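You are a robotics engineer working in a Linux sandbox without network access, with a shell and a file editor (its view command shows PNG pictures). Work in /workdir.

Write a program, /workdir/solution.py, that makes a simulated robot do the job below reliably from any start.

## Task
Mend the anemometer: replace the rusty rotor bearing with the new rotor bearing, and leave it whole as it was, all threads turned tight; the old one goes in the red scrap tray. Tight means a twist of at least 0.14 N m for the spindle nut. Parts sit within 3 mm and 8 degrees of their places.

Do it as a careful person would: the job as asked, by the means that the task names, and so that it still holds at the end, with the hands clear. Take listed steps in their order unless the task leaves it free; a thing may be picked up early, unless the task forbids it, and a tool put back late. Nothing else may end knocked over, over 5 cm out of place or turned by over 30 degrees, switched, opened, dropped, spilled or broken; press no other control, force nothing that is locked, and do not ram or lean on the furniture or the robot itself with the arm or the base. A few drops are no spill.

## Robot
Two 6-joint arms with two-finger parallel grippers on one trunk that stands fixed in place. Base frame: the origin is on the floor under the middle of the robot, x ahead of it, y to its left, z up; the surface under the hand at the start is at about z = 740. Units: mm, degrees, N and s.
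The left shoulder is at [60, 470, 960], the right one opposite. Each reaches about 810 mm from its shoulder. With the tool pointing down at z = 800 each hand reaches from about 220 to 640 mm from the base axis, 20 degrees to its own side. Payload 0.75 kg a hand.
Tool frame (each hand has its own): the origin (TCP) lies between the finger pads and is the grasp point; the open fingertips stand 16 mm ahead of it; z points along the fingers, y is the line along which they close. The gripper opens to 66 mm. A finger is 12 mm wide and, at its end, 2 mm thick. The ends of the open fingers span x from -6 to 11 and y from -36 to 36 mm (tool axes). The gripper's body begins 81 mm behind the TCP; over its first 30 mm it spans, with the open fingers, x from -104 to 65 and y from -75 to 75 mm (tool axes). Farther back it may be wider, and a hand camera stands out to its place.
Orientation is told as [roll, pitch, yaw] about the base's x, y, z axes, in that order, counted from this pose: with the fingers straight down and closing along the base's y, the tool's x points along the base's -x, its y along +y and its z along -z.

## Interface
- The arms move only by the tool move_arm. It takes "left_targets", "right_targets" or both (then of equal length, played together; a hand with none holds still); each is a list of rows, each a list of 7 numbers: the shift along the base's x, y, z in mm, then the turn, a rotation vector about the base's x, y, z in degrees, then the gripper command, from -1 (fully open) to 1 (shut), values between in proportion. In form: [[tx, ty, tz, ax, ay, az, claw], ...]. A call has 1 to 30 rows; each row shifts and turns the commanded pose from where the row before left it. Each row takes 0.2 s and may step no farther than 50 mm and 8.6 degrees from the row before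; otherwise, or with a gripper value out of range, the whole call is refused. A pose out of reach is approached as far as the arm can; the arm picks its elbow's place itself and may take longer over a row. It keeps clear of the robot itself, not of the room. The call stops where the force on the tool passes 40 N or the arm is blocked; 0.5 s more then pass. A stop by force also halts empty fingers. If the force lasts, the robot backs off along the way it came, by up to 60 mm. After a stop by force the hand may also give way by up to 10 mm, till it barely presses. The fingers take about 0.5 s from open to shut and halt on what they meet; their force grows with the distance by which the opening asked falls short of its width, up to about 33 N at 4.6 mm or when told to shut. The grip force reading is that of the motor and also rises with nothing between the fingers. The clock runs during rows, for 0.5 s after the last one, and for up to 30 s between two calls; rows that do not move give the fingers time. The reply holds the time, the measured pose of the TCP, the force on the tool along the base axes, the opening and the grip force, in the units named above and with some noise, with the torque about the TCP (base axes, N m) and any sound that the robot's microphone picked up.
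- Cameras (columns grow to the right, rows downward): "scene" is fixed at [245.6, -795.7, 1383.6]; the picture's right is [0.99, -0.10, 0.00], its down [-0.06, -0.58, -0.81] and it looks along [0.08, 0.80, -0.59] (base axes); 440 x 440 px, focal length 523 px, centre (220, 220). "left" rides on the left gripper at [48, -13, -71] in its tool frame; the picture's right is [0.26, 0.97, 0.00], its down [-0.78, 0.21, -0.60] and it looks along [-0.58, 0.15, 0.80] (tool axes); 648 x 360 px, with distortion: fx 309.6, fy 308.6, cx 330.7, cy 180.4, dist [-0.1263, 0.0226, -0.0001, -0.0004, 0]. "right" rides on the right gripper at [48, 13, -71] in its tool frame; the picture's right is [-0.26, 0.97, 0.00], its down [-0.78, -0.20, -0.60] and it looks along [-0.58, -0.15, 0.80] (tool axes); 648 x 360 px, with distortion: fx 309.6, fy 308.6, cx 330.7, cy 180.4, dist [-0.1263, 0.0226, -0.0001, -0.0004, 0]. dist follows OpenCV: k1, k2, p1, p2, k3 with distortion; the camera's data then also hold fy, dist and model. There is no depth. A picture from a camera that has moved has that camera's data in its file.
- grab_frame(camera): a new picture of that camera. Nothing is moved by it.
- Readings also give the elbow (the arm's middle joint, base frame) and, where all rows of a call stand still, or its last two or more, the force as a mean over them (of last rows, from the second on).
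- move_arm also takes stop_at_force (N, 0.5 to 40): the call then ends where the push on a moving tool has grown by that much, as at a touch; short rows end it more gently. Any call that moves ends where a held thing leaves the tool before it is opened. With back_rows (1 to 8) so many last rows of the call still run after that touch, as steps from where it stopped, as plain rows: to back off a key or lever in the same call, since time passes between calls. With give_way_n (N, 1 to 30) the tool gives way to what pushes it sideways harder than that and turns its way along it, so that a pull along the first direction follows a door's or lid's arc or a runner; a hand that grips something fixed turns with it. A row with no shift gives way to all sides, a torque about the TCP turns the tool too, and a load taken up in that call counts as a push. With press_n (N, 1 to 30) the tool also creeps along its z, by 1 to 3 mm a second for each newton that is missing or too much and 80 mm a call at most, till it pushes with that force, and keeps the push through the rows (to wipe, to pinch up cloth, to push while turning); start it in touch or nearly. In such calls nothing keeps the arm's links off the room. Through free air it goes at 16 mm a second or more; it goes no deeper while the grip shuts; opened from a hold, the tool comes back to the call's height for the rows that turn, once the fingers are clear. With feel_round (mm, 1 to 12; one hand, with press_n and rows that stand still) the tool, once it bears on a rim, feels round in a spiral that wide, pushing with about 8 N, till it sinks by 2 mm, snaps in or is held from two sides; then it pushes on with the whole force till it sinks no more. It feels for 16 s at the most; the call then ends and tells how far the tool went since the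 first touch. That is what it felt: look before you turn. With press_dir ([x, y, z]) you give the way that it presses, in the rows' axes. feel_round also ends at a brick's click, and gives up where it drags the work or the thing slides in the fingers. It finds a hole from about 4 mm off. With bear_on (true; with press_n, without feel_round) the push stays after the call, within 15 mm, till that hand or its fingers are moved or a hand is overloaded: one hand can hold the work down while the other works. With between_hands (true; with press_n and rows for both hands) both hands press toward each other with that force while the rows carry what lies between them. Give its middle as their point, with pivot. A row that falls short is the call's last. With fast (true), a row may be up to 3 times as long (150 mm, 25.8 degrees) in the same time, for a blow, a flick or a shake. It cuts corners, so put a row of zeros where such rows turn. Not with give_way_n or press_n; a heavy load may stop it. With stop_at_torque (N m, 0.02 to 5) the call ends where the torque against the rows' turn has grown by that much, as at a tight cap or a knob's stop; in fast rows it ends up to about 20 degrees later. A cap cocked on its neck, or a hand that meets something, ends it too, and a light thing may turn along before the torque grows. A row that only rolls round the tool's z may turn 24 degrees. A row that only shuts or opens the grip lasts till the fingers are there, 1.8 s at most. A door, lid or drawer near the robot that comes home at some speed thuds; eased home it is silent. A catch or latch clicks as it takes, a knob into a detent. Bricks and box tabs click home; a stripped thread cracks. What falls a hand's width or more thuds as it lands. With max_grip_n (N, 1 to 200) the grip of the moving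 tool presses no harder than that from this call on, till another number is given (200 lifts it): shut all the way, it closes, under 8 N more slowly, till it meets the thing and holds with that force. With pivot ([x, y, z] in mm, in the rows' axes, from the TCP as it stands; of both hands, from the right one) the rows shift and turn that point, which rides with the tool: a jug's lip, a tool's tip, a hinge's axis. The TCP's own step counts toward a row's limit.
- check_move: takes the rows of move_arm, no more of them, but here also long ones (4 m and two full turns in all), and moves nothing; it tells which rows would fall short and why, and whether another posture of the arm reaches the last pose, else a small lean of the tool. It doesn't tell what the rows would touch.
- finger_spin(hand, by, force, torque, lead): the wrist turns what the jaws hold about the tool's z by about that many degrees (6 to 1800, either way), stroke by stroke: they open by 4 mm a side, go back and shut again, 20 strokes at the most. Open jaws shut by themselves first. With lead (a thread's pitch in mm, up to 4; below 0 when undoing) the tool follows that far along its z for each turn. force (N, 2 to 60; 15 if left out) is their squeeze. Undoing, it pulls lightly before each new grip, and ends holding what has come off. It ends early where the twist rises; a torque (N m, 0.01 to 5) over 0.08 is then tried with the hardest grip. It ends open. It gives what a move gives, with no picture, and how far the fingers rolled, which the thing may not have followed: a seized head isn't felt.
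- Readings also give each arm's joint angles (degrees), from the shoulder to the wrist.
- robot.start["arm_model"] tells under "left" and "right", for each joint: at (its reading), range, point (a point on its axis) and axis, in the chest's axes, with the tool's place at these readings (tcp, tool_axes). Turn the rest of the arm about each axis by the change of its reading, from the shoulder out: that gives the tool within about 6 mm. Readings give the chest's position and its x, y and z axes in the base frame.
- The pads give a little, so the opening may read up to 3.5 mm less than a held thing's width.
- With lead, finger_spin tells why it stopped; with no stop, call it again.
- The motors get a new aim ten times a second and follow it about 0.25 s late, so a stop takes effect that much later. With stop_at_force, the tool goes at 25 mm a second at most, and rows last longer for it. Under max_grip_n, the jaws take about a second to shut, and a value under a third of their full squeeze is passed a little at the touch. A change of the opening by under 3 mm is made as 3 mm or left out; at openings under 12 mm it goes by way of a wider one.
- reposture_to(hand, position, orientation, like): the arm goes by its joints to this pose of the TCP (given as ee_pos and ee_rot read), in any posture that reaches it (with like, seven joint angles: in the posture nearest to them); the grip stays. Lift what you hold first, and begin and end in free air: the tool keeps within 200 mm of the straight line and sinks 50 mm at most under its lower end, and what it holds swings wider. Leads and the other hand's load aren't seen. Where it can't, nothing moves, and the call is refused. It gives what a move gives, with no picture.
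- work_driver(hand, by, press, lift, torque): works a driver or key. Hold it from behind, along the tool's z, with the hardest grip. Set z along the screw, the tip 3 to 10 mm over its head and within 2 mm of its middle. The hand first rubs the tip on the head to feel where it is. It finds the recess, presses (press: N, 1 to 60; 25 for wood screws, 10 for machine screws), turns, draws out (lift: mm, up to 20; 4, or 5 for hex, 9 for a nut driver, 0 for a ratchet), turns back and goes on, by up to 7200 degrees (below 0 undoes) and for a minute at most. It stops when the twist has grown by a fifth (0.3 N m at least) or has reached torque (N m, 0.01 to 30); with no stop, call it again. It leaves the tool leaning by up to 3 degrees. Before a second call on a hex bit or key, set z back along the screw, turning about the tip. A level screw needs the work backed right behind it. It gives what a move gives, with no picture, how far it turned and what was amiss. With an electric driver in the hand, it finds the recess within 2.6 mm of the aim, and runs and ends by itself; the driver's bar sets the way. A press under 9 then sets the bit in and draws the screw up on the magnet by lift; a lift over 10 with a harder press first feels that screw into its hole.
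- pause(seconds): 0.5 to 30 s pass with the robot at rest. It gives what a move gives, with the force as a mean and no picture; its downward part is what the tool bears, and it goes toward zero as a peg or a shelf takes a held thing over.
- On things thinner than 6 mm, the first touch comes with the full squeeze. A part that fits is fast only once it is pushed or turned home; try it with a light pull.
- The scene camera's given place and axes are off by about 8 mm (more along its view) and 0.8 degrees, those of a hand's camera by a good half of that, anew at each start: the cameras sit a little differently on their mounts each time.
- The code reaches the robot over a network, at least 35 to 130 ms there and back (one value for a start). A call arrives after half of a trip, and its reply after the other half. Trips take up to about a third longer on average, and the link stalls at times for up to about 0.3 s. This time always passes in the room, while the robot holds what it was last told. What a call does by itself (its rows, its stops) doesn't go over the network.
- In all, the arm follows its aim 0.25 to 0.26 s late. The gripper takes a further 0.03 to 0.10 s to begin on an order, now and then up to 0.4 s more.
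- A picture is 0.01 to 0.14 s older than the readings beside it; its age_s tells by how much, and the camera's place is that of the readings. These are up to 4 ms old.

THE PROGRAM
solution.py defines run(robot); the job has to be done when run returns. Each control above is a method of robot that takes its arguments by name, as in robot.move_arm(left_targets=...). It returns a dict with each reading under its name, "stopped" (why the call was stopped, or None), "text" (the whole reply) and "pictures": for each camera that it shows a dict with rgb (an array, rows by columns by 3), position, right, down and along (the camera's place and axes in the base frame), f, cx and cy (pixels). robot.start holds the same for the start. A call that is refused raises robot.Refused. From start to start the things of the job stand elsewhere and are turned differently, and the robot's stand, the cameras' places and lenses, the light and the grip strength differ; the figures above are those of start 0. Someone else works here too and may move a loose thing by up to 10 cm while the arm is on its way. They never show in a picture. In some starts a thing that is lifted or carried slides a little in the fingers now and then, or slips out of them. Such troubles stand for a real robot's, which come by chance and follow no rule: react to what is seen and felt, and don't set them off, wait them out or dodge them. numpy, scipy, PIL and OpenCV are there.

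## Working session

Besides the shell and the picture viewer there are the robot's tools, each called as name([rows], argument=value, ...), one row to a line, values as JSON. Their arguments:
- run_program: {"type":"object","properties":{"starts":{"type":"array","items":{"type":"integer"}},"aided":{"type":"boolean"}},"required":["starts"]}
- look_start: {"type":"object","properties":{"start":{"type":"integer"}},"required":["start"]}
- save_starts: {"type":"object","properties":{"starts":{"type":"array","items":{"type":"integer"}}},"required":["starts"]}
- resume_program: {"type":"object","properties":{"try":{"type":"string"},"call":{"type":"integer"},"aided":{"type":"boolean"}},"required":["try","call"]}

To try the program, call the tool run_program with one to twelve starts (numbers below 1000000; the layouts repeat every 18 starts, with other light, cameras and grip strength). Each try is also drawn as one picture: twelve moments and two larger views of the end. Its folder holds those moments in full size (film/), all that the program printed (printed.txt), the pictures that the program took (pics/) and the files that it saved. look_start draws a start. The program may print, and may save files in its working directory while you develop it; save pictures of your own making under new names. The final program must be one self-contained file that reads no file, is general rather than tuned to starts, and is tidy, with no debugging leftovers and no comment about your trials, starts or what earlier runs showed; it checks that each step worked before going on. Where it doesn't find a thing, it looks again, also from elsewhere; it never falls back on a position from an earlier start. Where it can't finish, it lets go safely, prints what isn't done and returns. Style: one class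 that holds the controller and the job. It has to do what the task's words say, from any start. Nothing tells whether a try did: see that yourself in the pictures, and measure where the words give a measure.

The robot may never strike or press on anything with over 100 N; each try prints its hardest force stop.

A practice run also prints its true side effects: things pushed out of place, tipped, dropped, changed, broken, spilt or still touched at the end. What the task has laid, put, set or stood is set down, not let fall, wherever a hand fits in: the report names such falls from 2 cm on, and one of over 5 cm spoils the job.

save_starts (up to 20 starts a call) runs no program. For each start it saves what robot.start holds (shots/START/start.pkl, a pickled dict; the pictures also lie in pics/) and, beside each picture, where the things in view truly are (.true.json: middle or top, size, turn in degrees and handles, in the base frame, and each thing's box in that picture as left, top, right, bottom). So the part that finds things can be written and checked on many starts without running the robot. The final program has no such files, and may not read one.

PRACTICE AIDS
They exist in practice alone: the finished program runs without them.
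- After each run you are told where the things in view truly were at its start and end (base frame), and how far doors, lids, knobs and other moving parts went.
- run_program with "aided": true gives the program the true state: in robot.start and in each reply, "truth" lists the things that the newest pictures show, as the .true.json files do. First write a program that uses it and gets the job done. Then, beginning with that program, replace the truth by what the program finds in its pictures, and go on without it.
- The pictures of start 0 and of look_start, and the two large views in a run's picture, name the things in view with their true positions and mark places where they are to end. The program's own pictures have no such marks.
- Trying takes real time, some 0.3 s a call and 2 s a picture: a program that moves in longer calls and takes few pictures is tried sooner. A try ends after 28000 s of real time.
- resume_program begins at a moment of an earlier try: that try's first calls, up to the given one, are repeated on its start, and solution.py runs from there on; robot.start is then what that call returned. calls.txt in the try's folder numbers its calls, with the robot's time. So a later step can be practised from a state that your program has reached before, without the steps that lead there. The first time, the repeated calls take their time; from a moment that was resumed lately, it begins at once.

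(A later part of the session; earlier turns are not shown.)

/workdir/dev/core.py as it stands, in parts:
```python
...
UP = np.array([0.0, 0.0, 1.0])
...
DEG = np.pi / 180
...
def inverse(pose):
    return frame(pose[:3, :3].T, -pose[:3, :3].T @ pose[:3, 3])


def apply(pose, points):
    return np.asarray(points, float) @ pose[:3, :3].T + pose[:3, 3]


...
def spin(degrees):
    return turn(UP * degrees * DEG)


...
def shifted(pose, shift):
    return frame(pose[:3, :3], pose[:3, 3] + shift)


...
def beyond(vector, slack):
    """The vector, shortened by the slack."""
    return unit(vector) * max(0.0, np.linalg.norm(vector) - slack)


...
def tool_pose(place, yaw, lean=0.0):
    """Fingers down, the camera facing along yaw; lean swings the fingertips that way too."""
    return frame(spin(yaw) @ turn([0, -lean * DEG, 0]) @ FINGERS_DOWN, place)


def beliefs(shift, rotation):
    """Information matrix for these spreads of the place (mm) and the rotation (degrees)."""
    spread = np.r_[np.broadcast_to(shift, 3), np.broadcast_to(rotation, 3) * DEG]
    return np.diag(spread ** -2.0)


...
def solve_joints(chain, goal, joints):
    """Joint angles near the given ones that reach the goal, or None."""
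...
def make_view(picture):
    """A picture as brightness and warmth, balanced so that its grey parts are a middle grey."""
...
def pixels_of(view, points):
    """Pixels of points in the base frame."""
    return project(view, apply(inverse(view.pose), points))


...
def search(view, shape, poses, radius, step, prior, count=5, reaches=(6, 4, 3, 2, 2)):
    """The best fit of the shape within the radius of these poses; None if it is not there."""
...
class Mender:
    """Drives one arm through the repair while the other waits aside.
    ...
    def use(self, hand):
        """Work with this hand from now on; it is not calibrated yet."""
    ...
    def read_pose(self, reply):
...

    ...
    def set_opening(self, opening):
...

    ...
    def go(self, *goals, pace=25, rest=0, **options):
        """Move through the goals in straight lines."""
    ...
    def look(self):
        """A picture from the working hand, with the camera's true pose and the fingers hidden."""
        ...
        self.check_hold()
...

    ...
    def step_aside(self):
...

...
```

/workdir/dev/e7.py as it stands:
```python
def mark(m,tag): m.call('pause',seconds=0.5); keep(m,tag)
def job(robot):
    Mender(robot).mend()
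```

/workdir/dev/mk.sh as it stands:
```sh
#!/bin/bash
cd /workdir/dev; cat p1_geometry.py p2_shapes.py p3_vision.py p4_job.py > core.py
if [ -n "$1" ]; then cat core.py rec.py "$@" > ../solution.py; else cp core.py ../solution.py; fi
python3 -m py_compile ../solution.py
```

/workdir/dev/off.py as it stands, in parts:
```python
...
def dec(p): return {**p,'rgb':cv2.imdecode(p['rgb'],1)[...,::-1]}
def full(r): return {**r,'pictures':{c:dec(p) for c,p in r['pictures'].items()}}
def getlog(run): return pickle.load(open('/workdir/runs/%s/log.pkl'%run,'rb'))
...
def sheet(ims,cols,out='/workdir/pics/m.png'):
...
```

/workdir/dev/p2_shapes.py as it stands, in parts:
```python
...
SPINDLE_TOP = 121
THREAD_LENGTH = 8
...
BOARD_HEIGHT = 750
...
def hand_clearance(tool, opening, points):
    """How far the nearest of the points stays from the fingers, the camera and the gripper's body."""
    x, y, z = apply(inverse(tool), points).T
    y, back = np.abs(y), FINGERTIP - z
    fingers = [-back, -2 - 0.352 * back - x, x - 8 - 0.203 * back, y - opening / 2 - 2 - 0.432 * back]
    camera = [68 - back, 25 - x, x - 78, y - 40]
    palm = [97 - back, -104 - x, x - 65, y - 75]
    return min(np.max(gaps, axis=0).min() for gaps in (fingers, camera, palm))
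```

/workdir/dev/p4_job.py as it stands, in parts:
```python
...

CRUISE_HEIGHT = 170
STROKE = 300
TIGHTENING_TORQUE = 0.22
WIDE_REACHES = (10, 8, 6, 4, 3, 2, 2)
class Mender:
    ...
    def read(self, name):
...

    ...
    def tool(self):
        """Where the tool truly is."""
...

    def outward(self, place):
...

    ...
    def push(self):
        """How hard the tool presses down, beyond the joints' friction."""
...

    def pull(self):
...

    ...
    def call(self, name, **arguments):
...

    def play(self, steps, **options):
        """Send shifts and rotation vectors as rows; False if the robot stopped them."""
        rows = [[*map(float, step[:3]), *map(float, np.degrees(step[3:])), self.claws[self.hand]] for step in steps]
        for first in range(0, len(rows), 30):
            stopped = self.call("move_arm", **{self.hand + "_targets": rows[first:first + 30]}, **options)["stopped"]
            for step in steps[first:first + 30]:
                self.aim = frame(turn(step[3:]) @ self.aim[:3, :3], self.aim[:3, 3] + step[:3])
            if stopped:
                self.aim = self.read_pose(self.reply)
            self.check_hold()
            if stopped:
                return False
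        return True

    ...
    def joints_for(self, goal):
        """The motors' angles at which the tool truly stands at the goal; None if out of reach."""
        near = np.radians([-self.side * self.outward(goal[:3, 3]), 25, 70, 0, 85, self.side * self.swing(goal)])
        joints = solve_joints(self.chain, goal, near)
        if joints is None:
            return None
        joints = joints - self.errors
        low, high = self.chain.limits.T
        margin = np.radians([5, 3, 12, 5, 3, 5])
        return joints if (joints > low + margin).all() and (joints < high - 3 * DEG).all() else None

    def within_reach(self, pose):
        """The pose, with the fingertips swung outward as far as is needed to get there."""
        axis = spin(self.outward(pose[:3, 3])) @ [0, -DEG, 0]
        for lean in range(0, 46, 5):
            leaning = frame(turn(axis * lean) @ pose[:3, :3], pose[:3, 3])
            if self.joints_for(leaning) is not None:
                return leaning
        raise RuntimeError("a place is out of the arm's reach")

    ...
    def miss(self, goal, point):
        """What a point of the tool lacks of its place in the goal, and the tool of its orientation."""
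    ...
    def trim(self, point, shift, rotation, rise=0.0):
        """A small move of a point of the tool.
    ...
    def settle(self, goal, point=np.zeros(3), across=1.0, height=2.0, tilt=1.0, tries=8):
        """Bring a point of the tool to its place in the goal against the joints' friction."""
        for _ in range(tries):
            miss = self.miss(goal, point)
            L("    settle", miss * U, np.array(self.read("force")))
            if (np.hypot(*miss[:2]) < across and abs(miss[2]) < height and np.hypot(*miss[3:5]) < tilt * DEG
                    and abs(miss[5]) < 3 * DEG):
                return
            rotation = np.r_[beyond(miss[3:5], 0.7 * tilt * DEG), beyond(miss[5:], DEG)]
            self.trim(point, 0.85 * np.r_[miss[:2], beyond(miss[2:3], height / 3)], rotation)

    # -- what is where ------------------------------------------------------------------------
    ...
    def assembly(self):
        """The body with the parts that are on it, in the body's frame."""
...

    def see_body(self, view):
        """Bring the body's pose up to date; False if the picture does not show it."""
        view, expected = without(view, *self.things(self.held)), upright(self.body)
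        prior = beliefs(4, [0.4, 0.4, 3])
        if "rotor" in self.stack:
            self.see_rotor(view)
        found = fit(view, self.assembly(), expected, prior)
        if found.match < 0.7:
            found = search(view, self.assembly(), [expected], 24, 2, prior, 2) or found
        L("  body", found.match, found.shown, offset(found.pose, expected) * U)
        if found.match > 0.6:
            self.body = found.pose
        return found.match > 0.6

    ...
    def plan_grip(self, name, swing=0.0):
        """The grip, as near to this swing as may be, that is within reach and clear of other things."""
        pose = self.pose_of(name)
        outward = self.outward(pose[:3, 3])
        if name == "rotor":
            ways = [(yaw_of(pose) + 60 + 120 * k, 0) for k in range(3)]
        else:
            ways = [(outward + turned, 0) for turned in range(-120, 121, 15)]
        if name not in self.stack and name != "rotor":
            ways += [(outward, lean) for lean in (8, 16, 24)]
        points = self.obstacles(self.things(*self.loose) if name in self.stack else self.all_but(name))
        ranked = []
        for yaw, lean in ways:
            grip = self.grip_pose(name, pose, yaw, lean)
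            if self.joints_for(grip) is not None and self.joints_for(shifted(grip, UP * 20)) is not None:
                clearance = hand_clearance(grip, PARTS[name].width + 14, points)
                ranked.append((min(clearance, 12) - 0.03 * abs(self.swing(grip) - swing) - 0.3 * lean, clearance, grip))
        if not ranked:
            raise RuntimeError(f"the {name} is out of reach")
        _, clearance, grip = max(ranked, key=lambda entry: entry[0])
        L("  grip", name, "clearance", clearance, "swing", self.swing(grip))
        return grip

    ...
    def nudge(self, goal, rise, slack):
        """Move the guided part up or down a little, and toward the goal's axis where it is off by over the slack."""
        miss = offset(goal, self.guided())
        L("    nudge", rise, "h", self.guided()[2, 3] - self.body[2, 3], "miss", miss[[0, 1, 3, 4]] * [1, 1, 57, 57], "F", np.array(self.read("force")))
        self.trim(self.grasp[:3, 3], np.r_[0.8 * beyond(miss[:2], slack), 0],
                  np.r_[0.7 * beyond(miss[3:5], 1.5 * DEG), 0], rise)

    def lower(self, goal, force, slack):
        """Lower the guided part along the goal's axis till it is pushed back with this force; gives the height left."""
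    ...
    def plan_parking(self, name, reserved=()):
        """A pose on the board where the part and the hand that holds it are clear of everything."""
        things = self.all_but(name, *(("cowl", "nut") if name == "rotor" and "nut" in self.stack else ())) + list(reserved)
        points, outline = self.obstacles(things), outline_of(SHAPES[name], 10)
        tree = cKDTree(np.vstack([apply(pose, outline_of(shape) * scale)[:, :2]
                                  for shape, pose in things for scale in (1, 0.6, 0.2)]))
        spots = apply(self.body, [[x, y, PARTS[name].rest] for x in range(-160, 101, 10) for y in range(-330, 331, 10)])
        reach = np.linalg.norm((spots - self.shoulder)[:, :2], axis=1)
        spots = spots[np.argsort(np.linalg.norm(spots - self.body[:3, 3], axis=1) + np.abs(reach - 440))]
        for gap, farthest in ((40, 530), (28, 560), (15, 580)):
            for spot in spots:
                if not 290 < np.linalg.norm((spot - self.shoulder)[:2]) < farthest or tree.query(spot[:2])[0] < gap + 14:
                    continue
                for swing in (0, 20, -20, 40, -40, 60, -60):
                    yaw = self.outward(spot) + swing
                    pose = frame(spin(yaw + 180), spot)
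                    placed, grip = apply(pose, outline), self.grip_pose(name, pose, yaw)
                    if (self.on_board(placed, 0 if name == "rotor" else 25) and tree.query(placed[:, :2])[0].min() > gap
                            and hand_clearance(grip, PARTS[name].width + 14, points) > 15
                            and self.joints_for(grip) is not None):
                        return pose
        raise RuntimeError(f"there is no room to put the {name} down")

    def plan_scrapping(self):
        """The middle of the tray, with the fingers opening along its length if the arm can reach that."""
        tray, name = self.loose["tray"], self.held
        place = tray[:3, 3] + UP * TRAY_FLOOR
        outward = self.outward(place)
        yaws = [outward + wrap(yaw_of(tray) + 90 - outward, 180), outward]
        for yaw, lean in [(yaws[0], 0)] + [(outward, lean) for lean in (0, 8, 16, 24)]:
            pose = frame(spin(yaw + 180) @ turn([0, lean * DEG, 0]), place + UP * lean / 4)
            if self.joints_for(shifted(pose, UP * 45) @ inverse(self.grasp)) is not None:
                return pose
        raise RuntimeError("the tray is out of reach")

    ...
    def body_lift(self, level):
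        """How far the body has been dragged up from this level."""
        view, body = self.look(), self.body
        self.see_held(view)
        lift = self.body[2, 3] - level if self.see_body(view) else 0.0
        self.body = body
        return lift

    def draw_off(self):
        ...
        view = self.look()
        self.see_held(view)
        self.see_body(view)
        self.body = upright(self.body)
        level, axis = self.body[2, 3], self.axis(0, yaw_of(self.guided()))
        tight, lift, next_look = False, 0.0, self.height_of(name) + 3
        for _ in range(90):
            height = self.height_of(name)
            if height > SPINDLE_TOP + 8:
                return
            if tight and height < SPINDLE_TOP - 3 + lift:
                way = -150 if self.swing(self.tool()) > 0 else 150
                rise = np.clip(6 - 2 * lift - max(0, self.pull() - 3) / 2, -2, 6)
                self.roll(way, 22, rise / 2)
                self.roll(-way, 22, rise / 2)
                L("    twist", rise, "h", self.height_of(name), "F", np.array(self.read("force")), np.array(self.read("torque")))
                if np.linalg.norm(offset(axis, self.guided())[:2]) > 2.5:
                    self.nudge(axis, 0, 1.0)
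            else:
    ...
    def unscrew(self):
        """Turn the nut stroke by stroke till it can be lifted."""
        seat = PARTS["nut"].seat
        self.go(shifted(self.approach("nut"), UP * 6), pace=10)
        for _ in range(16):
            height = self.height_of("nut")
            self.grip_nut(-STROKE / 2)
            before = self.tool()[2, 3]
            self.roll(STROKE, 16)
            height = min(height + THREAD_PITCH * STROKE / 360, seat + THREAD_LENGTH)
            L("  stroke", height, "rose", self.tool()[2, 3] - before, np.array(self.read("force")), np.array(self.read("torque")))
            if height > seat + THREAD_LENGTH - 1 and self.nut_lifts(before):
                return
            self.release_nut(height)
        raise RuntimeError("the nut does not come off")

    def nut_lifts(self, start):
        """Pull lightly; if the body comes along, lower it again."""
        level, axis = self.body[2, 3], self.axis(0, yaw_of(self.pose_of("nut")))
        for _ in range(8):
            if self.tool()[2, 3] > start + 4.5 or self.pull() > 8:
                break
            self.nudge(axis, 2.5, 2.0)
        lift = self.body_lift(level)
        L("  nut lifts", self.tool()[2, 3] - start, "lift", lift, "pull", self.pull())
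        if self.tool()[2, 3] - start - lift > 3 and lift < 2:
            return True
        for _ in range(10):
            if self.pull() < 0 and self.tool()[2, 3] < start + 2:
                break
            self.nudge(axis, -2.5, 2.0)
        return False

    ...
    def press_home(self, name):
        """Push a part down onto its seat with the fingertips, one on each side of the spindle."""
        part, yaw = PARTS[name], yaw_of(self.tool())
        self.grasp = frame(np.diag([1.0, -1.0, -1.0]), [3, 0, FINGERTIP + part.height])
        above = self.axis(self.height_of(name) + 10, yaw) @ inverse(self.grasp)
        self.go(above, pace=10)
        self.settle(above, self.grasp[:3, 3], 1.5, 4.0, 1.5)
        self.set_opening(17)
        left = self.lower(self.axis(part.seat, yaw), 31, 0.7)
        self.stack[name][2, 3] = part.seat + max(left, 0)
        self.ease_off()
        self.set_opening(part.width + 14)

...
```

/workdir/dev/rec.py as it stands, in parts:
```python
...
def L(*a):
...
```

View /workdir/pics/m.png

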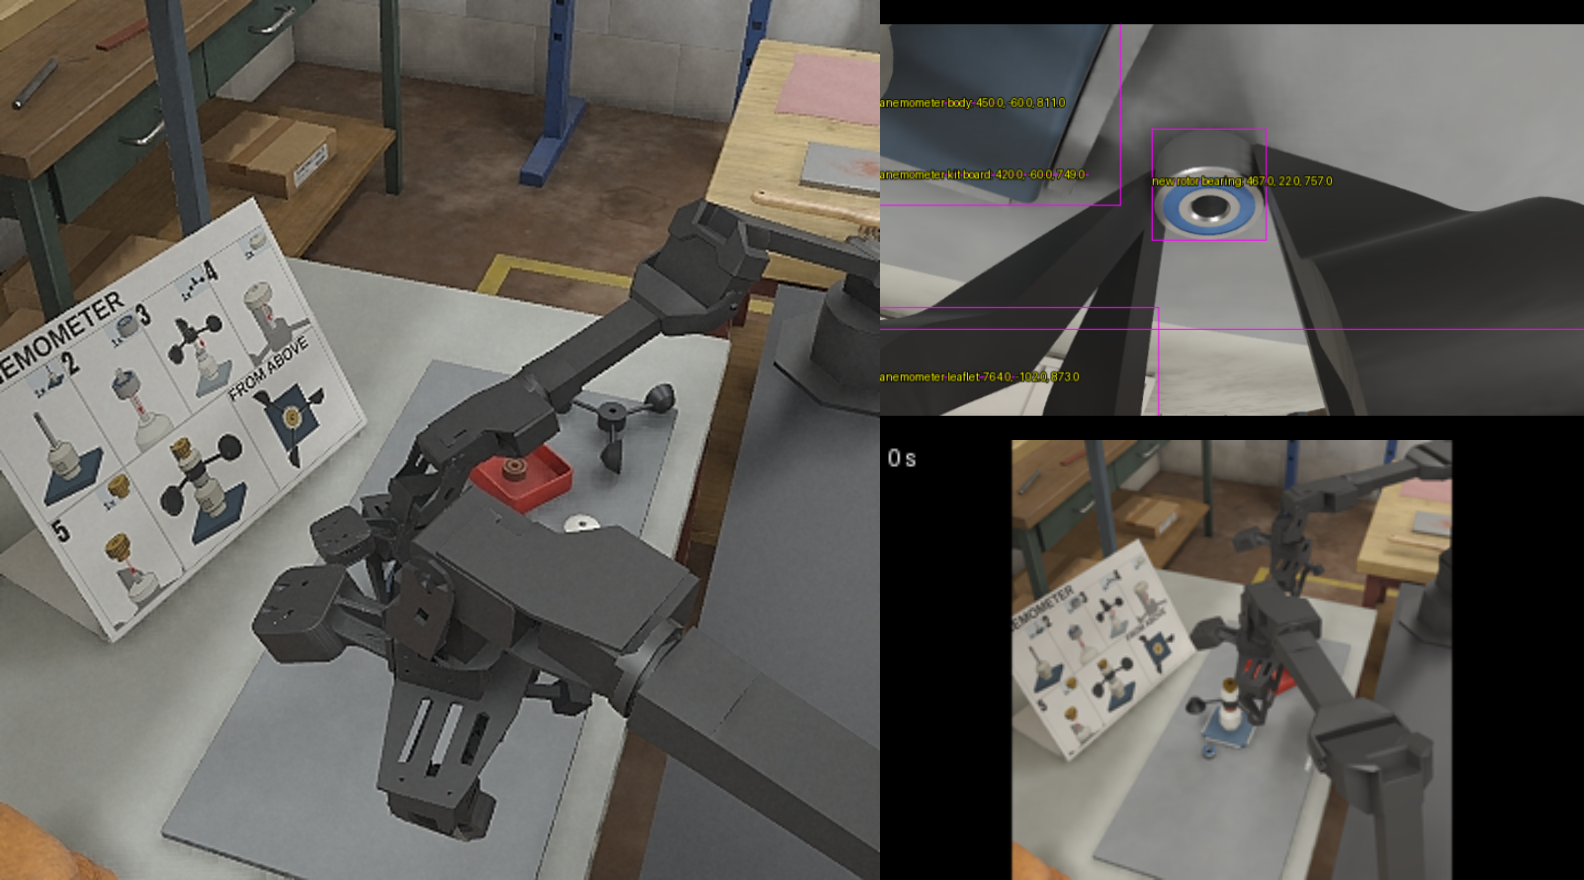

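```bash
cd /workdir/dev; cat > e9.py <<'E'
def job(robot):
    m=Mender(robot)
    m.use('left'); m.step_aside(); m.use('right'); m.set_opening(41); m.go(tool_pose([400,-120,950],0)); 
    m.use('left'); m.go(tool_pose([400,200,1000],-90)); m.go(tool_pose([400,40,1000],-90,54)); m.look()
    m.use('right'); m.go(tool_pose([400,-120,950],90)); m.use('left'); m.look()
    m.use('right'); m.go(tool_pose([400,-120,950],-90)); m.use('left'); m.look()
    m.use('right'); m.go(tool_pose([400,-220,1040],90)); m.go(tool_pose([400,-60,1040],90,85)); m.use('left'); m.look()
E
./mk.sh e9.py
```

```text
(no output)
```

run_program(starts=[2], aided=true)

```text
start 2: the program ran to its end; ended at 34 s after 17 calls; force stops 0; side effects: none; picture: runs/035_start2/film.png
truly, at the start (base frame, mm): new rotor bearing middle [467.0, 22.0, 757.0], turned 12.0 degrees; cup rotor middle [447.0, -79.0, 836.0], turned -90.0 degrees; rain cowl middle [450.0, -60.0, 853.0], turned -90.0 degrees; spindle nut middle [450.0, -60.0, 870.0], turned -90.0 degrees; rusty rotor bearing middle [450.0, -60.0, 819.0], turned -90.0 degrees; red scrap tray inside top [416.0, -235.0, 754.0], turned -36.0 degrees; scrap tray middle [416.0, -235.0, 764.0], turned -36.0 degrees; anemometer body middle [450.0, -60.0, 811.0], turned -90.0 degrees; anemometer kit board middle [420.0, -60.0, 749.0], turned -90.0 degrees; anemometer leaflet middle [764.0, -102.0, 873.0], turned -106.0 degrees
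truly, at the end (base frame, mm): new rotor bearing middle [467.0, 22.0, 757.0], turned 12.0 degrees; cup rotor middle [447.0, -79.0, 836.0], turned -90.0 degrees; rain cowl middle [450.0, -60.0, 853.0], turned -90.0 degrees; spindle nut middle [450.0, -60.0, 870.0], turned -90.0 degrees; red scrap tray inside top [416.0, -235.0, 754.0], turned -36.0 degrees; anemometer body middle [450.0, -60.0, 811.0], turned -90.0 degrees; anemometer kit board middle [420.0, -60.0, 749.0], turned -90.0 degrees; scrap tray middle [416.0, -235.0, 764.0], turned -36.0 degrees; anemometer leaflet middle [764.0, -102.0, 873.0], turned -106.0 degrees
```

```bash
cd /workdir/dev; cat > t23.py <<'E'
from off import *
import glob
run=sorted(glob.glob('/workdir/runs/0*'))[-1].split('/')[-1]
log=getlog(run); ims=[]
class R: start=full(log[0][2])
m=Mender(R)
for n,kw,r in log:
    if 'right_ee_pos' in r: m.reply=r
    if n=='grab_frame':
        v=make_view(dec(r['pictures']['left'])); tool=m.read_pose(m.reply)
        im=cv2.resize(np.uint8(255*(dec(r['pictures']['left'])['rgb'][...,::-1]/255.)**0.6),None,fx=1.5,fy=1.5,interpolation=cv2.INTER_CUBIC)
        eye=apply(inverse(tool),v.pose[:3,3]); k=np.argmax(np.abs(eye+[0,0,60])); print(eye)
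        for a in range(-100,101,25):
            for b in (range(-131,20,25) if k<2 else range(-100,101,25)):
                p=[0,a,b] if k==0 else [a,0,b] if k==1 else [a,b,-81]
                q=(pixels_of(v,apply(tool,p))*1.5).astype(int); cv2.circle(im,tuple(map(int,q)),2,(0,0,255) if (a==0 or b in(-81,0)) else (0,255,0),-1)
        ims.append(im[:,130:850])
sheet(ims,2)
E
python3 t23.py
```

```text
[  9.13 246.15 -54.47]
[-242.95   14.28  -51.28]
[244.12 -12.84 -57.13]
[ 29.13  12.29 189.86]
```

View /workdir/pics/m.png

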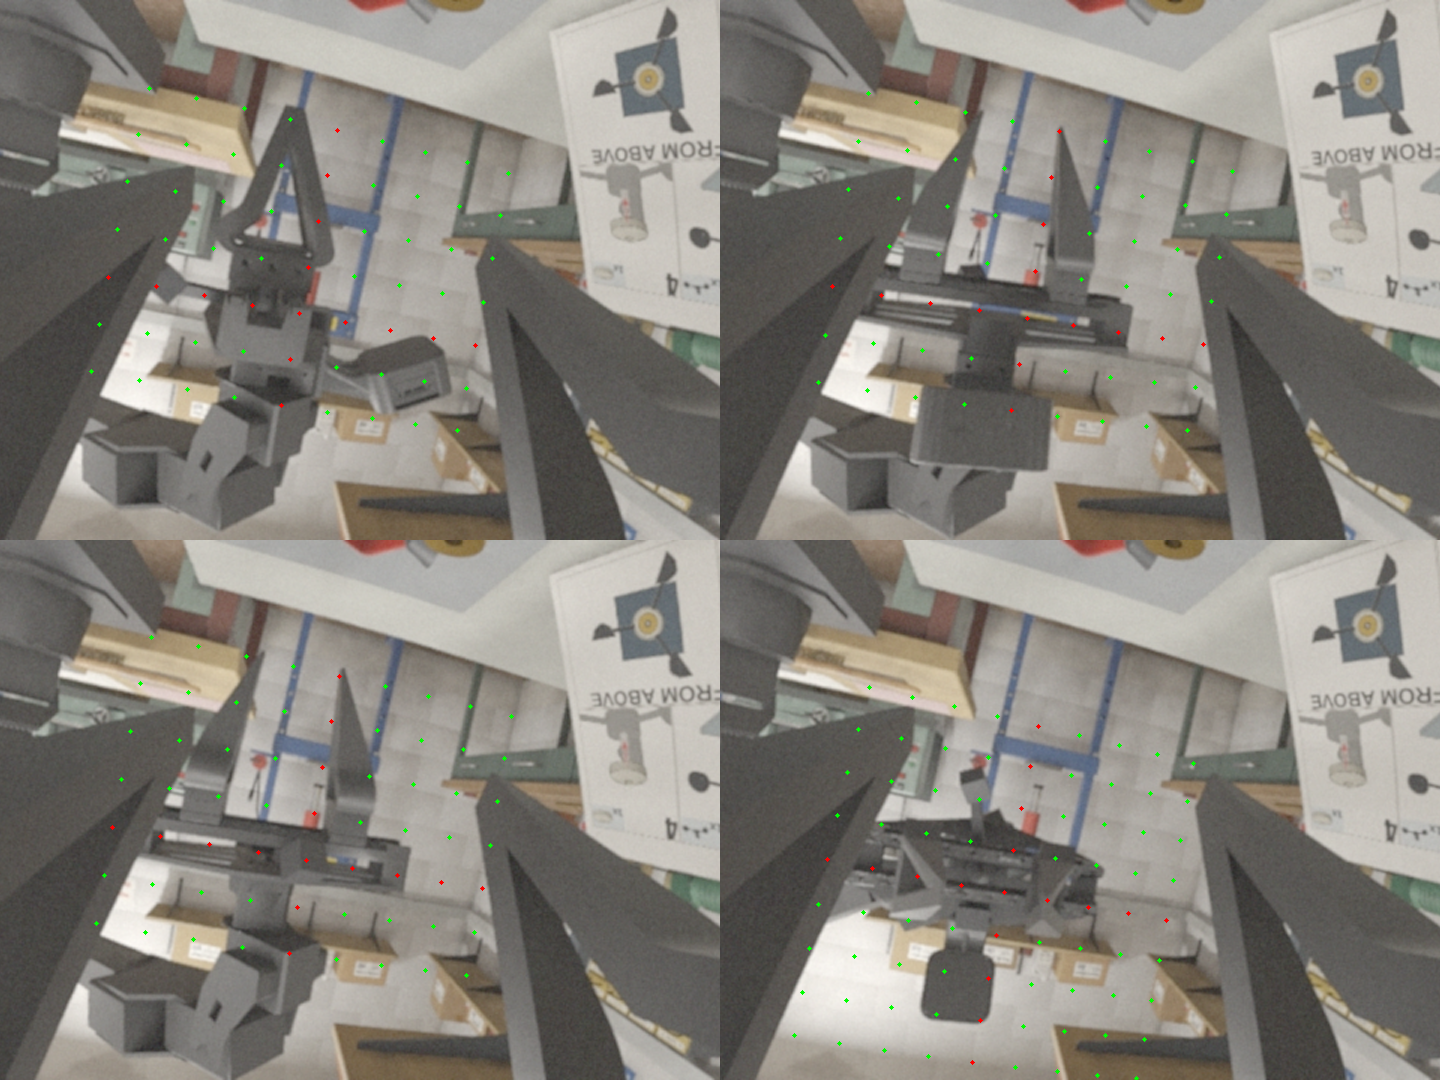

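```bash
cd /workdir/dev; python3 - <<'E'
s=open('p2_shapes.py').read()
a=s.index('    fingers = [-back'); 
s=s[:a]+'''    fingers = [-back, back - 90, -2 - 0.352 * back - x, x - 8 - 0.203 * back, y - opening / 2 - 2 - 0.432 * back]
    rail = [88 - back, -28 - x, x - 31, y - 76]
    camera = [76 - back, 25 - x, x - 68, y - 28]
    bracket = [97 - back, -106 - x, x + 20, y - 25]
    return min(np.max(gaps, axis=0).min() for gaps in (fingers, rail, camera, bracket))


'''
open('p2_shapes.py','w').write(s)

s=open('p4_job.py').read()
def rep(a,b,n=1):
    global s
    assert s.count(a)>=1,a
    s=s.replace(a,b)
rep("CRUISE_HEIGHT = 170\n","CRUISE_HEIGHT = 170\nSTAND_FRONT = 262\n")
rep('''            stopped = self.call("move_arm", **{self.hand + "_targets": rows[first:first + 30]}, **options)["stopped"]
''','''            reply = self.call("move_arm", **{self.hand + "_targets": rows[first:first + 30]}, **options)
            stopped = reply["stopped"] or "out of reach" in reply["text"]
            if "out of reach" in reply["text"]: L("OUT OF REACH", reply["text"].split("out of reach")[1][:150])
''')
rep('''        joints = solve_joints(self.chain, goal, near)
        if joints is None:
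            return None
''','''        joints, palm = solve_joints(self.chain, goal, near), apply(goal, [0, 0, -90])
        if joints is None or palm[0] < STAND_FRONT and palm[2] < BOARD_HEIGHT + 200:
            return None
''')
rep("margin = np.radians([5, 3, 12, 5, 3, 5])","margin = np.radians([5, 3, 24, 5, 3, 5])")
rep('''        """The pose, with the fingertips swung outward as far as is needed to get there."""
        axis = spin(self.outward(pose[:3, 3])) @ [0, -DEG, 0]
        for lean in range(0, 46, 5):
''','''        """The pose, with the fingertips swung out or in as far as is needed to get there."""
        axis = spin(self.outward(pose[:3, 3])) @ [0, -DEG, 0]
        for lean in sorted(range(-45, 46, 3), key=abs):
''')
rep('''            rotation = np.r_[beyond(miss[3:5], 0.7 * tilt * DEG), beyond(miss[5:], DEG)]
            self.trim(point, 0.85 * np.r_[miss[:2], beyond(miss[2:3], height / 3)], rotation)
''','''            if np.linalg.norm(miss[:3]) > 20 or np.linalg.norm(miss[3:]) > 8 * DEG:
                self.go(goal, rest=1)
            else:
                rotation = np.r_[beyond(miss[3:5], 0.7 * tilt * DEG), beyond(miss[5:], DEG)]
                self.trim(point, 0.85 * np.r_[miss[:2], beyond(miss[2:3], height / 3)], rotation)
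''')
rep('''        self.trim(self.grasp[:3, 3], np.r_[0.8 * beyond(miss[:2], slack), 0],
                  np.r_[0.7 * beyond(miss[3:5], 1.5 * DEG), 0], rise)
''','''        shift = np.clip(0.8 * beyond(miss[:2], slack), -6, 6)
        rotation = np.clip(0.7 * beyond(miss[3:5], 1.5 * DEG), -3 * DEG, 3 * DEG)
        self.trim(self.grasp[:3, 3], np.r_[shift, 0], np.r_[rotation, 0], rise)
''')
rep('''    def see_body(self, view):''','''    def see_body(self, view, tilt=0.4):''')
rep("prior = beliefs(4, [0.4, 0.4, 3])","prior = beliefs(4, [tilt, tilt, 3])")
rep('''            found = search(view, self.assembly(), [expected], 24, 2, prior, 2) or found
''','''            lifted = [shifted(expected, UP * lift) for lift in ((0, 5, 10) if tilt > 1 else (0,))]
            found = search(view, self.assembly(), lifted, 24, 2, prior, 3) or found
''')
rep('''        lift = self.body[2, 3] - level if self.see_body(view) else 0.0
        self.body = body
        return lift
''','''        if self.see_body(view) or self.see_body(view, tilt=3):
            lift = self.body[2, 3] - level
        else:
            lift = 5.0 if self.pull() > 5 else 0.0
        self.body = body
        return lift
''')
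rep('''            if height > SPINDLE_TOP + 8:
                return
''','''            if height > SPINDLE_TOP + 8 + lift and lift < 4 and self.pull() < 6:
                return
''')
rep("if height > seat + THREAD_LENGTH - 1 and self.nut_lifts(before):","if height > seat + THREAD_LENGTH - 0.3 and self.nut_lifts(before):")
rep("start + 4.5 or self.pull() > 8:","start + 4.5 or self.pull() > 6:")
rep("if self.tool()[2, 3] - start - lift > 3 and lift < 2:","if self.tool()[2, 3] - start - lift > 3 and lift < 2 and self.pull() < 6:")
rep('''        left = self.lower(self.axis(part.seat, yaw), 31, 0.7)
''','''        self.lower(self.axis(part.seat + 4.5, yaw), 32, 0.7)
        left = self.lower(self.axis(part.seat, yaw), min(self.push() + 4, 28), 0.7)
''')
rep("ways += [(outward, lean) for lean in (8, 16, 24)]","ways += [(outward, lean) for lean in (8, 16, 24, 32)] + [(0, lean) for lean in (-8, -16, -24, -32)]")
rep("- 0.3 * lean, clearance, grip))","- 0.3 * abs(lean), clearance, grip))")
rep("and self.joints_for(grip) is not None):\n                        return pose","and self.joints_for(shifted(grip, [-15, 0, 0])) is not None):\n                        return pose")
rep("[(outward, lean) for lean in (0, 8, 16, 24)]:","[(outward, lean) for lean in (0, 8, 16, 24, -8, -16, -24)]:")
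rep("place + UP * lean / 4)","place + UP * abs(lean) / 4)")
rep('''            if self.joints_for(shifted(pose, UP * 45) @ inverse(self.grasp)) is not None:
''','''            if all(self.joints_for(shifted(pose, UP * z) @ inverse(self.grasp)) is not None for z in (0, 45)):
''')
open('p4_job.py','w').write(s)
E
./mk.sh e7.py
cat > sm.sh <<'E'
#!/bin/bash
# summary of the runs with this number
cd /workdir/runs; n=${1:-$(ls -d 0* | tail -1 | cut -c1-3)}
for d in ${n}_*; do echo "== $d: $(grep KEEP $d/dbg.txt | awk '{printf "%s:%s ",$2,$4}')"; grep "SETBACK\|MISSED\|OUT OF\|STOPPED\|Error\|NOT BARE\|GIVE" $d/dbg.txt | grep -v "torque grew\|raise " | cut -c1-${W:-150} | sed 's/np.float64//g; s/array//g' | head -${N:-12}; done
E
chmod +x sm.sh
```

```text
(no output)
```

run_program(starts=[0,2,16,1,5,11], aided=true)

```text
start 0: the program ran to its end; ended at 760 s after 567 calls; force stops 0; side effects: none; picture: runs/036_start0/film.png
truly, at the start (base frame, mm): new rotor bearing middle [327.0, -190.0, 757.0], turned -45.0 degrees; cup rotor middle [347.0, -79.0, 836.0], turned -90.0 degrees; rain cowl middle [350.0, -60.0, 853.0], turned -90.0 degrees; spindle nut middle [350.0, -60.0, 870.0], turned -90.0 degrees; rusty rotor bearing middle [350.0, -60.0, 819.0], turned -90.0 degrees; red scrap tray inside top [390.0, -320.0, 754.0], turned -90.0 degrees; anemometer body middle [350.0, -60.0, 811.0], turned -90.0 degrees; anemometer kit board middle [320.0, -60.0, 749.0], turned -90.0 degrees; anemometer leaflet middle [628.0, -65.0, 873.0], turned -81.0 degrees; scrap tray middle [390.0, -320.0, 764.0], turned -90.0 degrees
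truly, at the end (base frame, mm): new rotor bearing middle [349.0, -61.0, 819.0], turned -37.0 degrees; cup rotor middle [346.0, -80.0, 836.0], turned -90.0 degrees; rain cowl middle [349.0, -61.0, 853.0], turned -36.0 degrees; spindle nut middle [349.0, -61.0, 870.0], turned 140.0 degrees; rusty rotor bearing middle [390.0, -320.0, 761.0], turned -149.0 degrees; red scrap tray inside top [390.0, -320.0, 754.0], turned -90.0 degrees; anemometer body middle [349.0, -61.0, 811.0], turned -90.0 degrees; anemometer kit board middle [320.0, -60.0, 749.0], turned -90.0 degrees; anemometer leaflet middle [628.0, -65.0, 873.0], turned -81.0 degrees; scrap tray middle [390.0, -320.0, 764.0], turned -90.0 degrees; orange t-shirt middle [532.0, 463.0, 784.0], its own corners (two of the hem, then the upper outer ends) [[524.0, 557.0, 744.0], [552.0, 453.0, 742.0], [403.0, 544.0, 752.0], [592.0, 532.0, 741.0]], the middle of its top edge [500.0, 353.0, 744.0], 12% lying open

start 2: the program ran to its end; ended at 744 s after 561 calls; force stops 0; side effects: none; picture: runs/036_start2/film.png
truly, at the start (base frame, mm): new rotor bearing middle [467.0, 22.0, 757.0], turned 12.0 degrees; cup rotor middle [447.0, -79.0, 836.0], turned -90.0 degrees; rain cowl middle [450.0, -60.0, 853.0], turned -90.0 degrees; spindle nut middle [450.0, -60.0, 870.0], turned -90.0 degrees; rusty rotor bearing middle [450.0, -60.0, 819.0], turned -90.0 degrees; red scrap tray inside top [416.0, -235.0, 754.0], turned -36.0 degrees; scrap tray middle [416.0, -235.0, 764.0], turned -36.0 degrees; anemometer body middle [450.0, -60.0, 811.0], turned -90.0 degrees; anemometer kit board middle [420.0, -60.0, 749.0], turned -90.0 degrees; anemometer leaflet middle [764.0, -102.0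, 873.0], turned -106.0 degrees
truly, at the end (base frame, mm): new rotor bearing middle [450.0, -60.0, 819.0], turned 9.0 degrees; cup rotor middle [446.0, -79.0, 836.0], turned -93.0 degrees; rain cowl middle [450.0, -60.0, 853.0], turned -75.0 degrees; spindle nut middle [450.0, -60.0, 870.0], turned -160.0 degrees; rusty rotor bearing middle [414.0, -236.0, 761.0], turned -82.0 degrees; red scrap tray inside top [416.0, -235.0, 754.0], turned -36.0 degrees; anemometer body middle [450.0, -60.0, 811.0], turned -91.0 degrees; anemometer kit board middle [420.0, -60.0, 749.0], turned -90.0 degrees; scrap tray middle [416.0, -235.0, 764.0], turned -36.0 degrees; anemometer leaflet middle [764.0, -102.0, 873.0], turned -106.0 degrees

start 16: the program ran to its end; ended at 807 s after 610 calls; force stops 0; side effects: none; picture: runs/036_start16/film.png
truly, at the start (base frame, mm): new rotor bearing middle [378.0, -16.0, 757.0], turned -99.0 degrees; cup rotor middle [347.0, -129.0, 836.0], turned -90.0 degrees; rain cowl middle [350.0, -110.0, 853.0], turned -90.0 degrees; spindle nut middle [350.0, -110.0, 870.0], turned -90.0 degrees; rusty rotor bearing middle [350.0, -110.0, 819.0], turned -90.0 degrees; red scrap tray inside top [324.0, -323.0, 754.0], turned -24.0 degrees; anemometer body middle [350.0, -110.0, 811.0], turned -90.0 degrees; anemometer kit board middle [320.0, -110.0, 749.0], turned -90.0 degrees; scrap tray middle [324.0, -323.0, 764.0], turned -24.0 degrees; anemometer leaflet middle [655.0, -93.0, 873.0], turned -78.0 degrees
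truly, at the end (base frame, mm): new rotor bearing middle [349.0, -110.0, 819.0], turned -101.0 degrees; cup rotor middle [345.0, -129.0, 836.0], turned -90.0 degrees; rain cowl middle [349.0, -110.0, 853.0], turned -1.0 degrees; spindle nut middle [349.0, -110.0, 870.0], turned 128.0 degrees; rusty rotor bearing middle [323.0, -324.0, 761.0], turned -81.0 degrees; red scrap tray inside top [324.0, -323.0, 754.0], turned -24.0 degrees; anemometer body middle [349.0, -110.0, 811.0], turned -90.0 degrees; anemometer kit board middle [320.0, -110.0, 749.0], turned -90.0 degrees; scrap tray middle [324.0, -323.0, 764.0], turned -24.0 degrees; anemometer leaflet middle [655.0, -93.0, 873.0], turned -78.0 degrees; orange t-shirt middle [532.0, 413.0, 784.0], its own corners (two of the hem, then the upper outer ends) [[524.0, 507.0, 744.0], [552.0, 403.0, 742.0], [404.0, 494.0, 752.0], [592.0, 482.0, 741.0]], the middle of its top edge [500.0, 303.0, 744.0], 12% lying open

start 1: the program ran to its end; ended at 220 s after 143 calls; force stops 0; side effects: none; picture: runs/036_start1/film.png
truly, at the start (base frame, mm): new rotor bearing middle [289.0, -200.0, 757.0], turned -101.0 degrees; cup rotor middle [397.0, -79.0, 836.0], turned -90.0 degrees; rain cowl middle [400.0, -60.0, 853.0], turned -90.0 degrees; spindle nut middle [400.0, -60.0, 870.0], turned -90.0 degrees; rusty rotor bearing middle [400.0, -60.0, 819.0], turned -90.0 degrees; red scrap tray inside top [440.0, -320.0, 754.0], turned -90.0 degrees; anemometer body middle [400.0, -60.0, 811.0], turned -90.0 degrees; anemometer kit board middle [370.0, -60.0, 749.0], turned -90.0 degrees; scrap tray middle [440.0, -320.0, 764.0], turned -90.0 degrees; anemometer leaflet middle [666.0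, -52.0, 873.0], turned -85.0 degrees
truly, at the end (base frame, mm): cup rotor middle [397.0, -79.0, 836.0], turned -90.0 degrees; rain cowl middle [400.0, -60.0, 853.0], turned -90.0 degrees; spindle nut middle [290.0, -78.0, 760.0], turned 99.0 degrees; rusty rotor bearing middle [400.0, -60.0, 819.0], turned -90.0 degrees; red scrap tray inside top [440.0, -320.0, 754.0], turned -90.0 degrees; anemometer kit board middle [370.0, -60.0, 749.0], turned -90.0 degrees; anemometer body middle [400.0, -60.0, 811.0], turned -90.0 degrees; scrap tray middle [440.0, -320.0, 764.0], turned -90.0 degrees; anemometer leaflet middle [666.0, -52.0, 873.0], turned -85.0 degrees; orange t-shirt middle [583.0, 463.0, 784.0], its own corners (two of the hem, then the upper outer ends) [[574.0, 557.0, 744.0], [602.0, 453.0, 742.0], [454.0, 544.0, 752.0], [642.0, 532.0, 741.0]], the middle of its top edge [550.0, 353.0, 744.0], 12% lying open
Traceback (most recent call last):
  File "solution.py", line 1558, in run
    try: job(robot)
         ~~~^^^^^^^
  File "solution.py", line 1575, in job
    Mender(robot).mend()
    ~~~~~~~~~~~~~~~~~~^^
  File "solution.py", line 1518, in mend
    self.insist(self.remove, name)
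    ~~~~~~~~~~~^^^^^^^^^^^^^^^^^^^
  File "solution.py", line 1509, in insist
    raise RuntimeError(reason)
RuntimeError: the arm was stopped on its way

start 5: the program ran to its end; ended at 586 s after 409 calls; force stops 0; side effects: none; picture: runs/036_start5/film.png
truly, at the start (base frame, mm): new rotor bearing middle [465.0, -165.0, 757.0], turned 164.0 degrees; cup rotor middle [397.0, -79.0, 836.0], turned -90.0 degrees; rain cowl middle [400.0, -60.0, 853.0], turned -90.0 degrees; spindle nut middle [400.0, -60.0, 870.0], turned -90.0 degrees; rusty rotor bearing middle [400.0, -60.0, 819.0], turned -90.0 degrees; red scrap tray inside top [440.0, -320.0, 754.0], turned -90.0 degrees; scrap tray middle [440.0, -320.0, 764.0], turned -90.0 degrees; anemometer body middle [400.0, -60.0, 811.0], turned -90.0 degrees; anemometer kit board middle [370.0, -60.0, 749.0], turned -90.0 degrees
truly, at the end (base frame, mm): new rotor bearing middle [465.0, -165.0, 757.0], turned 164.0 degrees; cup rotor middle [392.0, -78.0, 836.0], turned -104.0 degrees; rain cowl middle [400.0, -61.0, 853.0], turned -105.0 degrees; spindle nut middle [416.0, -130.0, 760.0], turned 178.0 degrees; rusty rotor bearing middle [400.0, -60.0, 819.0], turned -89.0 degrees; red scrap tray inside top [440.0, -320.0, 754.0], turned -90.0 degrees; scrap tray middle [440.0, -320.0, 764.0], turned -90.0 degrees; anemometer body middle [400.0, -60.0, 811.0], turned -89.0 degrees; anemometer kit board middle [370.0, -60.0, 749.0], turned -90.0 degrees; anemometer leaflet middle [696.0, -2.0, 873.0], turned -82.0 degrees; orange t-shirt middle [583.0, 463.0, 784.0], its own corners (two of the hem, then the upper outer ends) [[574.0, 557.0, 744.0], [602.0, 453.0, 742.0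], [454.0, 544.0, 752.0], [642.0, 532.0, 741.0]], the middle of its top edge [550.0, 353.0, 744.0], 12% lying open
Traceback (most recent call last):
  File "solution.py", line 1558, in run
    try: job(robot)
         ~~~^^^^^^^
  File "solution.py", line 1575, in job
    Mender(robot).mend()
    ~~~~~~~~~~~~~~~~~~^^
  File "solution.py", line 1518, in mend
    self.insist(self.remove, name)
    ~~~~~~~~~~~^^^^^^^^^^^^^^^^^^^
  File "solution.py", line 1509, in insist
    raise RuntimeError(reason)
RuntimeError: the nut cannot be made out

start 11: the program ran to its end; ended at 831 s after 643 calls; force stops 0; side effects: none; picture: runs/036_start11/film.png
truly, at the start (base frame, mm): new rotor bearing middle [310.0, -173.0, 757.0], turned 23.0 degrees; cup rotor middle [447.0, -79.0, 836.0], turned -90.0 degrees; rain cowl middle [450.0, -60.0, 853.0], turned -90.0 degrees; spindle nut middle [450.0, -60.0, 870.0], turned -90.0 degrees; rusty rotor bearing middle [450.0, -60.0, 819.0], turned -90.0 degrees; red scrap tray inside top [490.0, -320.0, 754.0], turned -90.0 degrees; anemometer body middle [450.0, -60.0, 811.0], turned -90.0 degrees; anemometer kit board middle [420.0, -60.0, 749.0], turned -90.0 degrees; scrap tray middle [490.0, -320.0, 764.0], turned -90.0 degrees; anemometer leaflet middle [716.0, 47.0, 873.0], turned -93.0 degrees
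truly, at the end (base frame, mm): new rotor bearing middle [451.0, -60.0, 819.0], turned 20.0 degrees; cup rotor middle [449.0, -79.0, 836.0], turned -86.0 degrees; rain cowl middle [451.0, -60.0, 853.0], turned -23.0 degrees; spindle nut middle [450.0, -60.0, 870.0], turned 146.0 degrees; rusty rotor bearing middle [490.0, -320.0, 761.0], turned -129.0 degrees; red scrap tray inside top [490.0, -320.0, 754.0], turned -90.0 degrees; anemometer body middle [450.0, -60.0, 811.0], turned -90.0 degrees; anemometer kit board middle [420.0, -60.0, 749.0], turned -90.0 degrees; anemometer leaflet middle [716.0, 47.0, 873.0], turned -93.0 degrees; scrap tray middle [490.0, -320.0, 764.0], turned -90.0 degrees
```

```bash
cd /workdir/dev; ./sm.sh
```

```text
== 036_start0: ready:41 off_nut:123 off_cowl:167 off_rotor:223 off_rusty:329 on_new:398 on_rotor:447 on_cowl:492 on_nut:566 
== 036_start1: ready:41 
  #103 move_arm STOPPED stopped in row 10 (right hand): the held thing left the tool; the commanded pose is now the measured one
SETBACK the nut slipped out of the fingers
OUT OF REACH , approached as far as the arm can: row 4 (row 4: the arm can't take that pose from this posture; short by 1.0 mm and 3.0 degrees)
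SETBACK the arm met something
OUT OF REACH , approached as far as the arm can: row 2 (row 2: the arm can't take that pose from this posture; short by 7.0 mm and 0.0 degrees)
SETBACK the arm was stopped on its way
OUT OF REACH , approached as far as the arm can: row 4 (row 4: the arm would meet the robot's body; short by 5.0 mm and 5.0 degrees)
SETBACK the arm met something
OUT OF REACH , approached as far as the arm can: row 1 (row 1: the arm can't take that pose from this posture; short by 23.0 mm and 4.0 degrees)
SETBACK the arm was stopped on its way
OUT OF REACH , approached as far as the arm can: row 1 (row 1: the arm can't take that pose from this posture; short by 13.0 mm and 1.0 degrees)
SETBACK the arm was stopped on its way
== 036_start11: ready:41 off_nut:123 off_cowl:164 off_rotor:218 off_rusty:322 on_new:400 on_rotor:463 on_cowl:561 on_nut:642 
  #472 move_arm STOPPED stopped in row 4 (right hand): the held thing left the tool; the commanded pose is now the measured one
SETBACK the cowl slipped out of the fingers
  #493 move_arm STOPPED stopped in row 5 (right hand): the held thing left the tool; the commanded pose is now the measured one
SETBACK the cowl slipped out of the fingers
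== 036_start16: ready:44 off_nut:133 off_cowl:176 off_rotor:235 off_rusty:348 on_new:417 on_rotor:468 on_cowl:514 on_nut:609 
== 036_start2: ready:44 off_nut:115 off_cowl:153 off_rotor:205 off_rusty:305 on_new:382 on_rotor:434 on_cowl:480 on_nut:560 
OUT OF REACH , approached as far as the arm can: row 29 (row 29: the arm is stretched; short by 6.0 mm and 6.0 degrees)
SETBACK the arm was stopped on its way
== 036_start5: ready:41 
  #106 move_arm STOPPED stopped in row 18 (right hand): the held thing left the tool; the commanded pose is now the measured one
SETBACK the nut slipped out of the fingers
SETBACK the nut cannot be made out
SETBACK the nut cannot be made out
SETBACK the nut cannot be made out
SETBACK the nut cannot be made out
SETBACK the nut cannot be made out
RuntimeError: the nut cannot be made out
```

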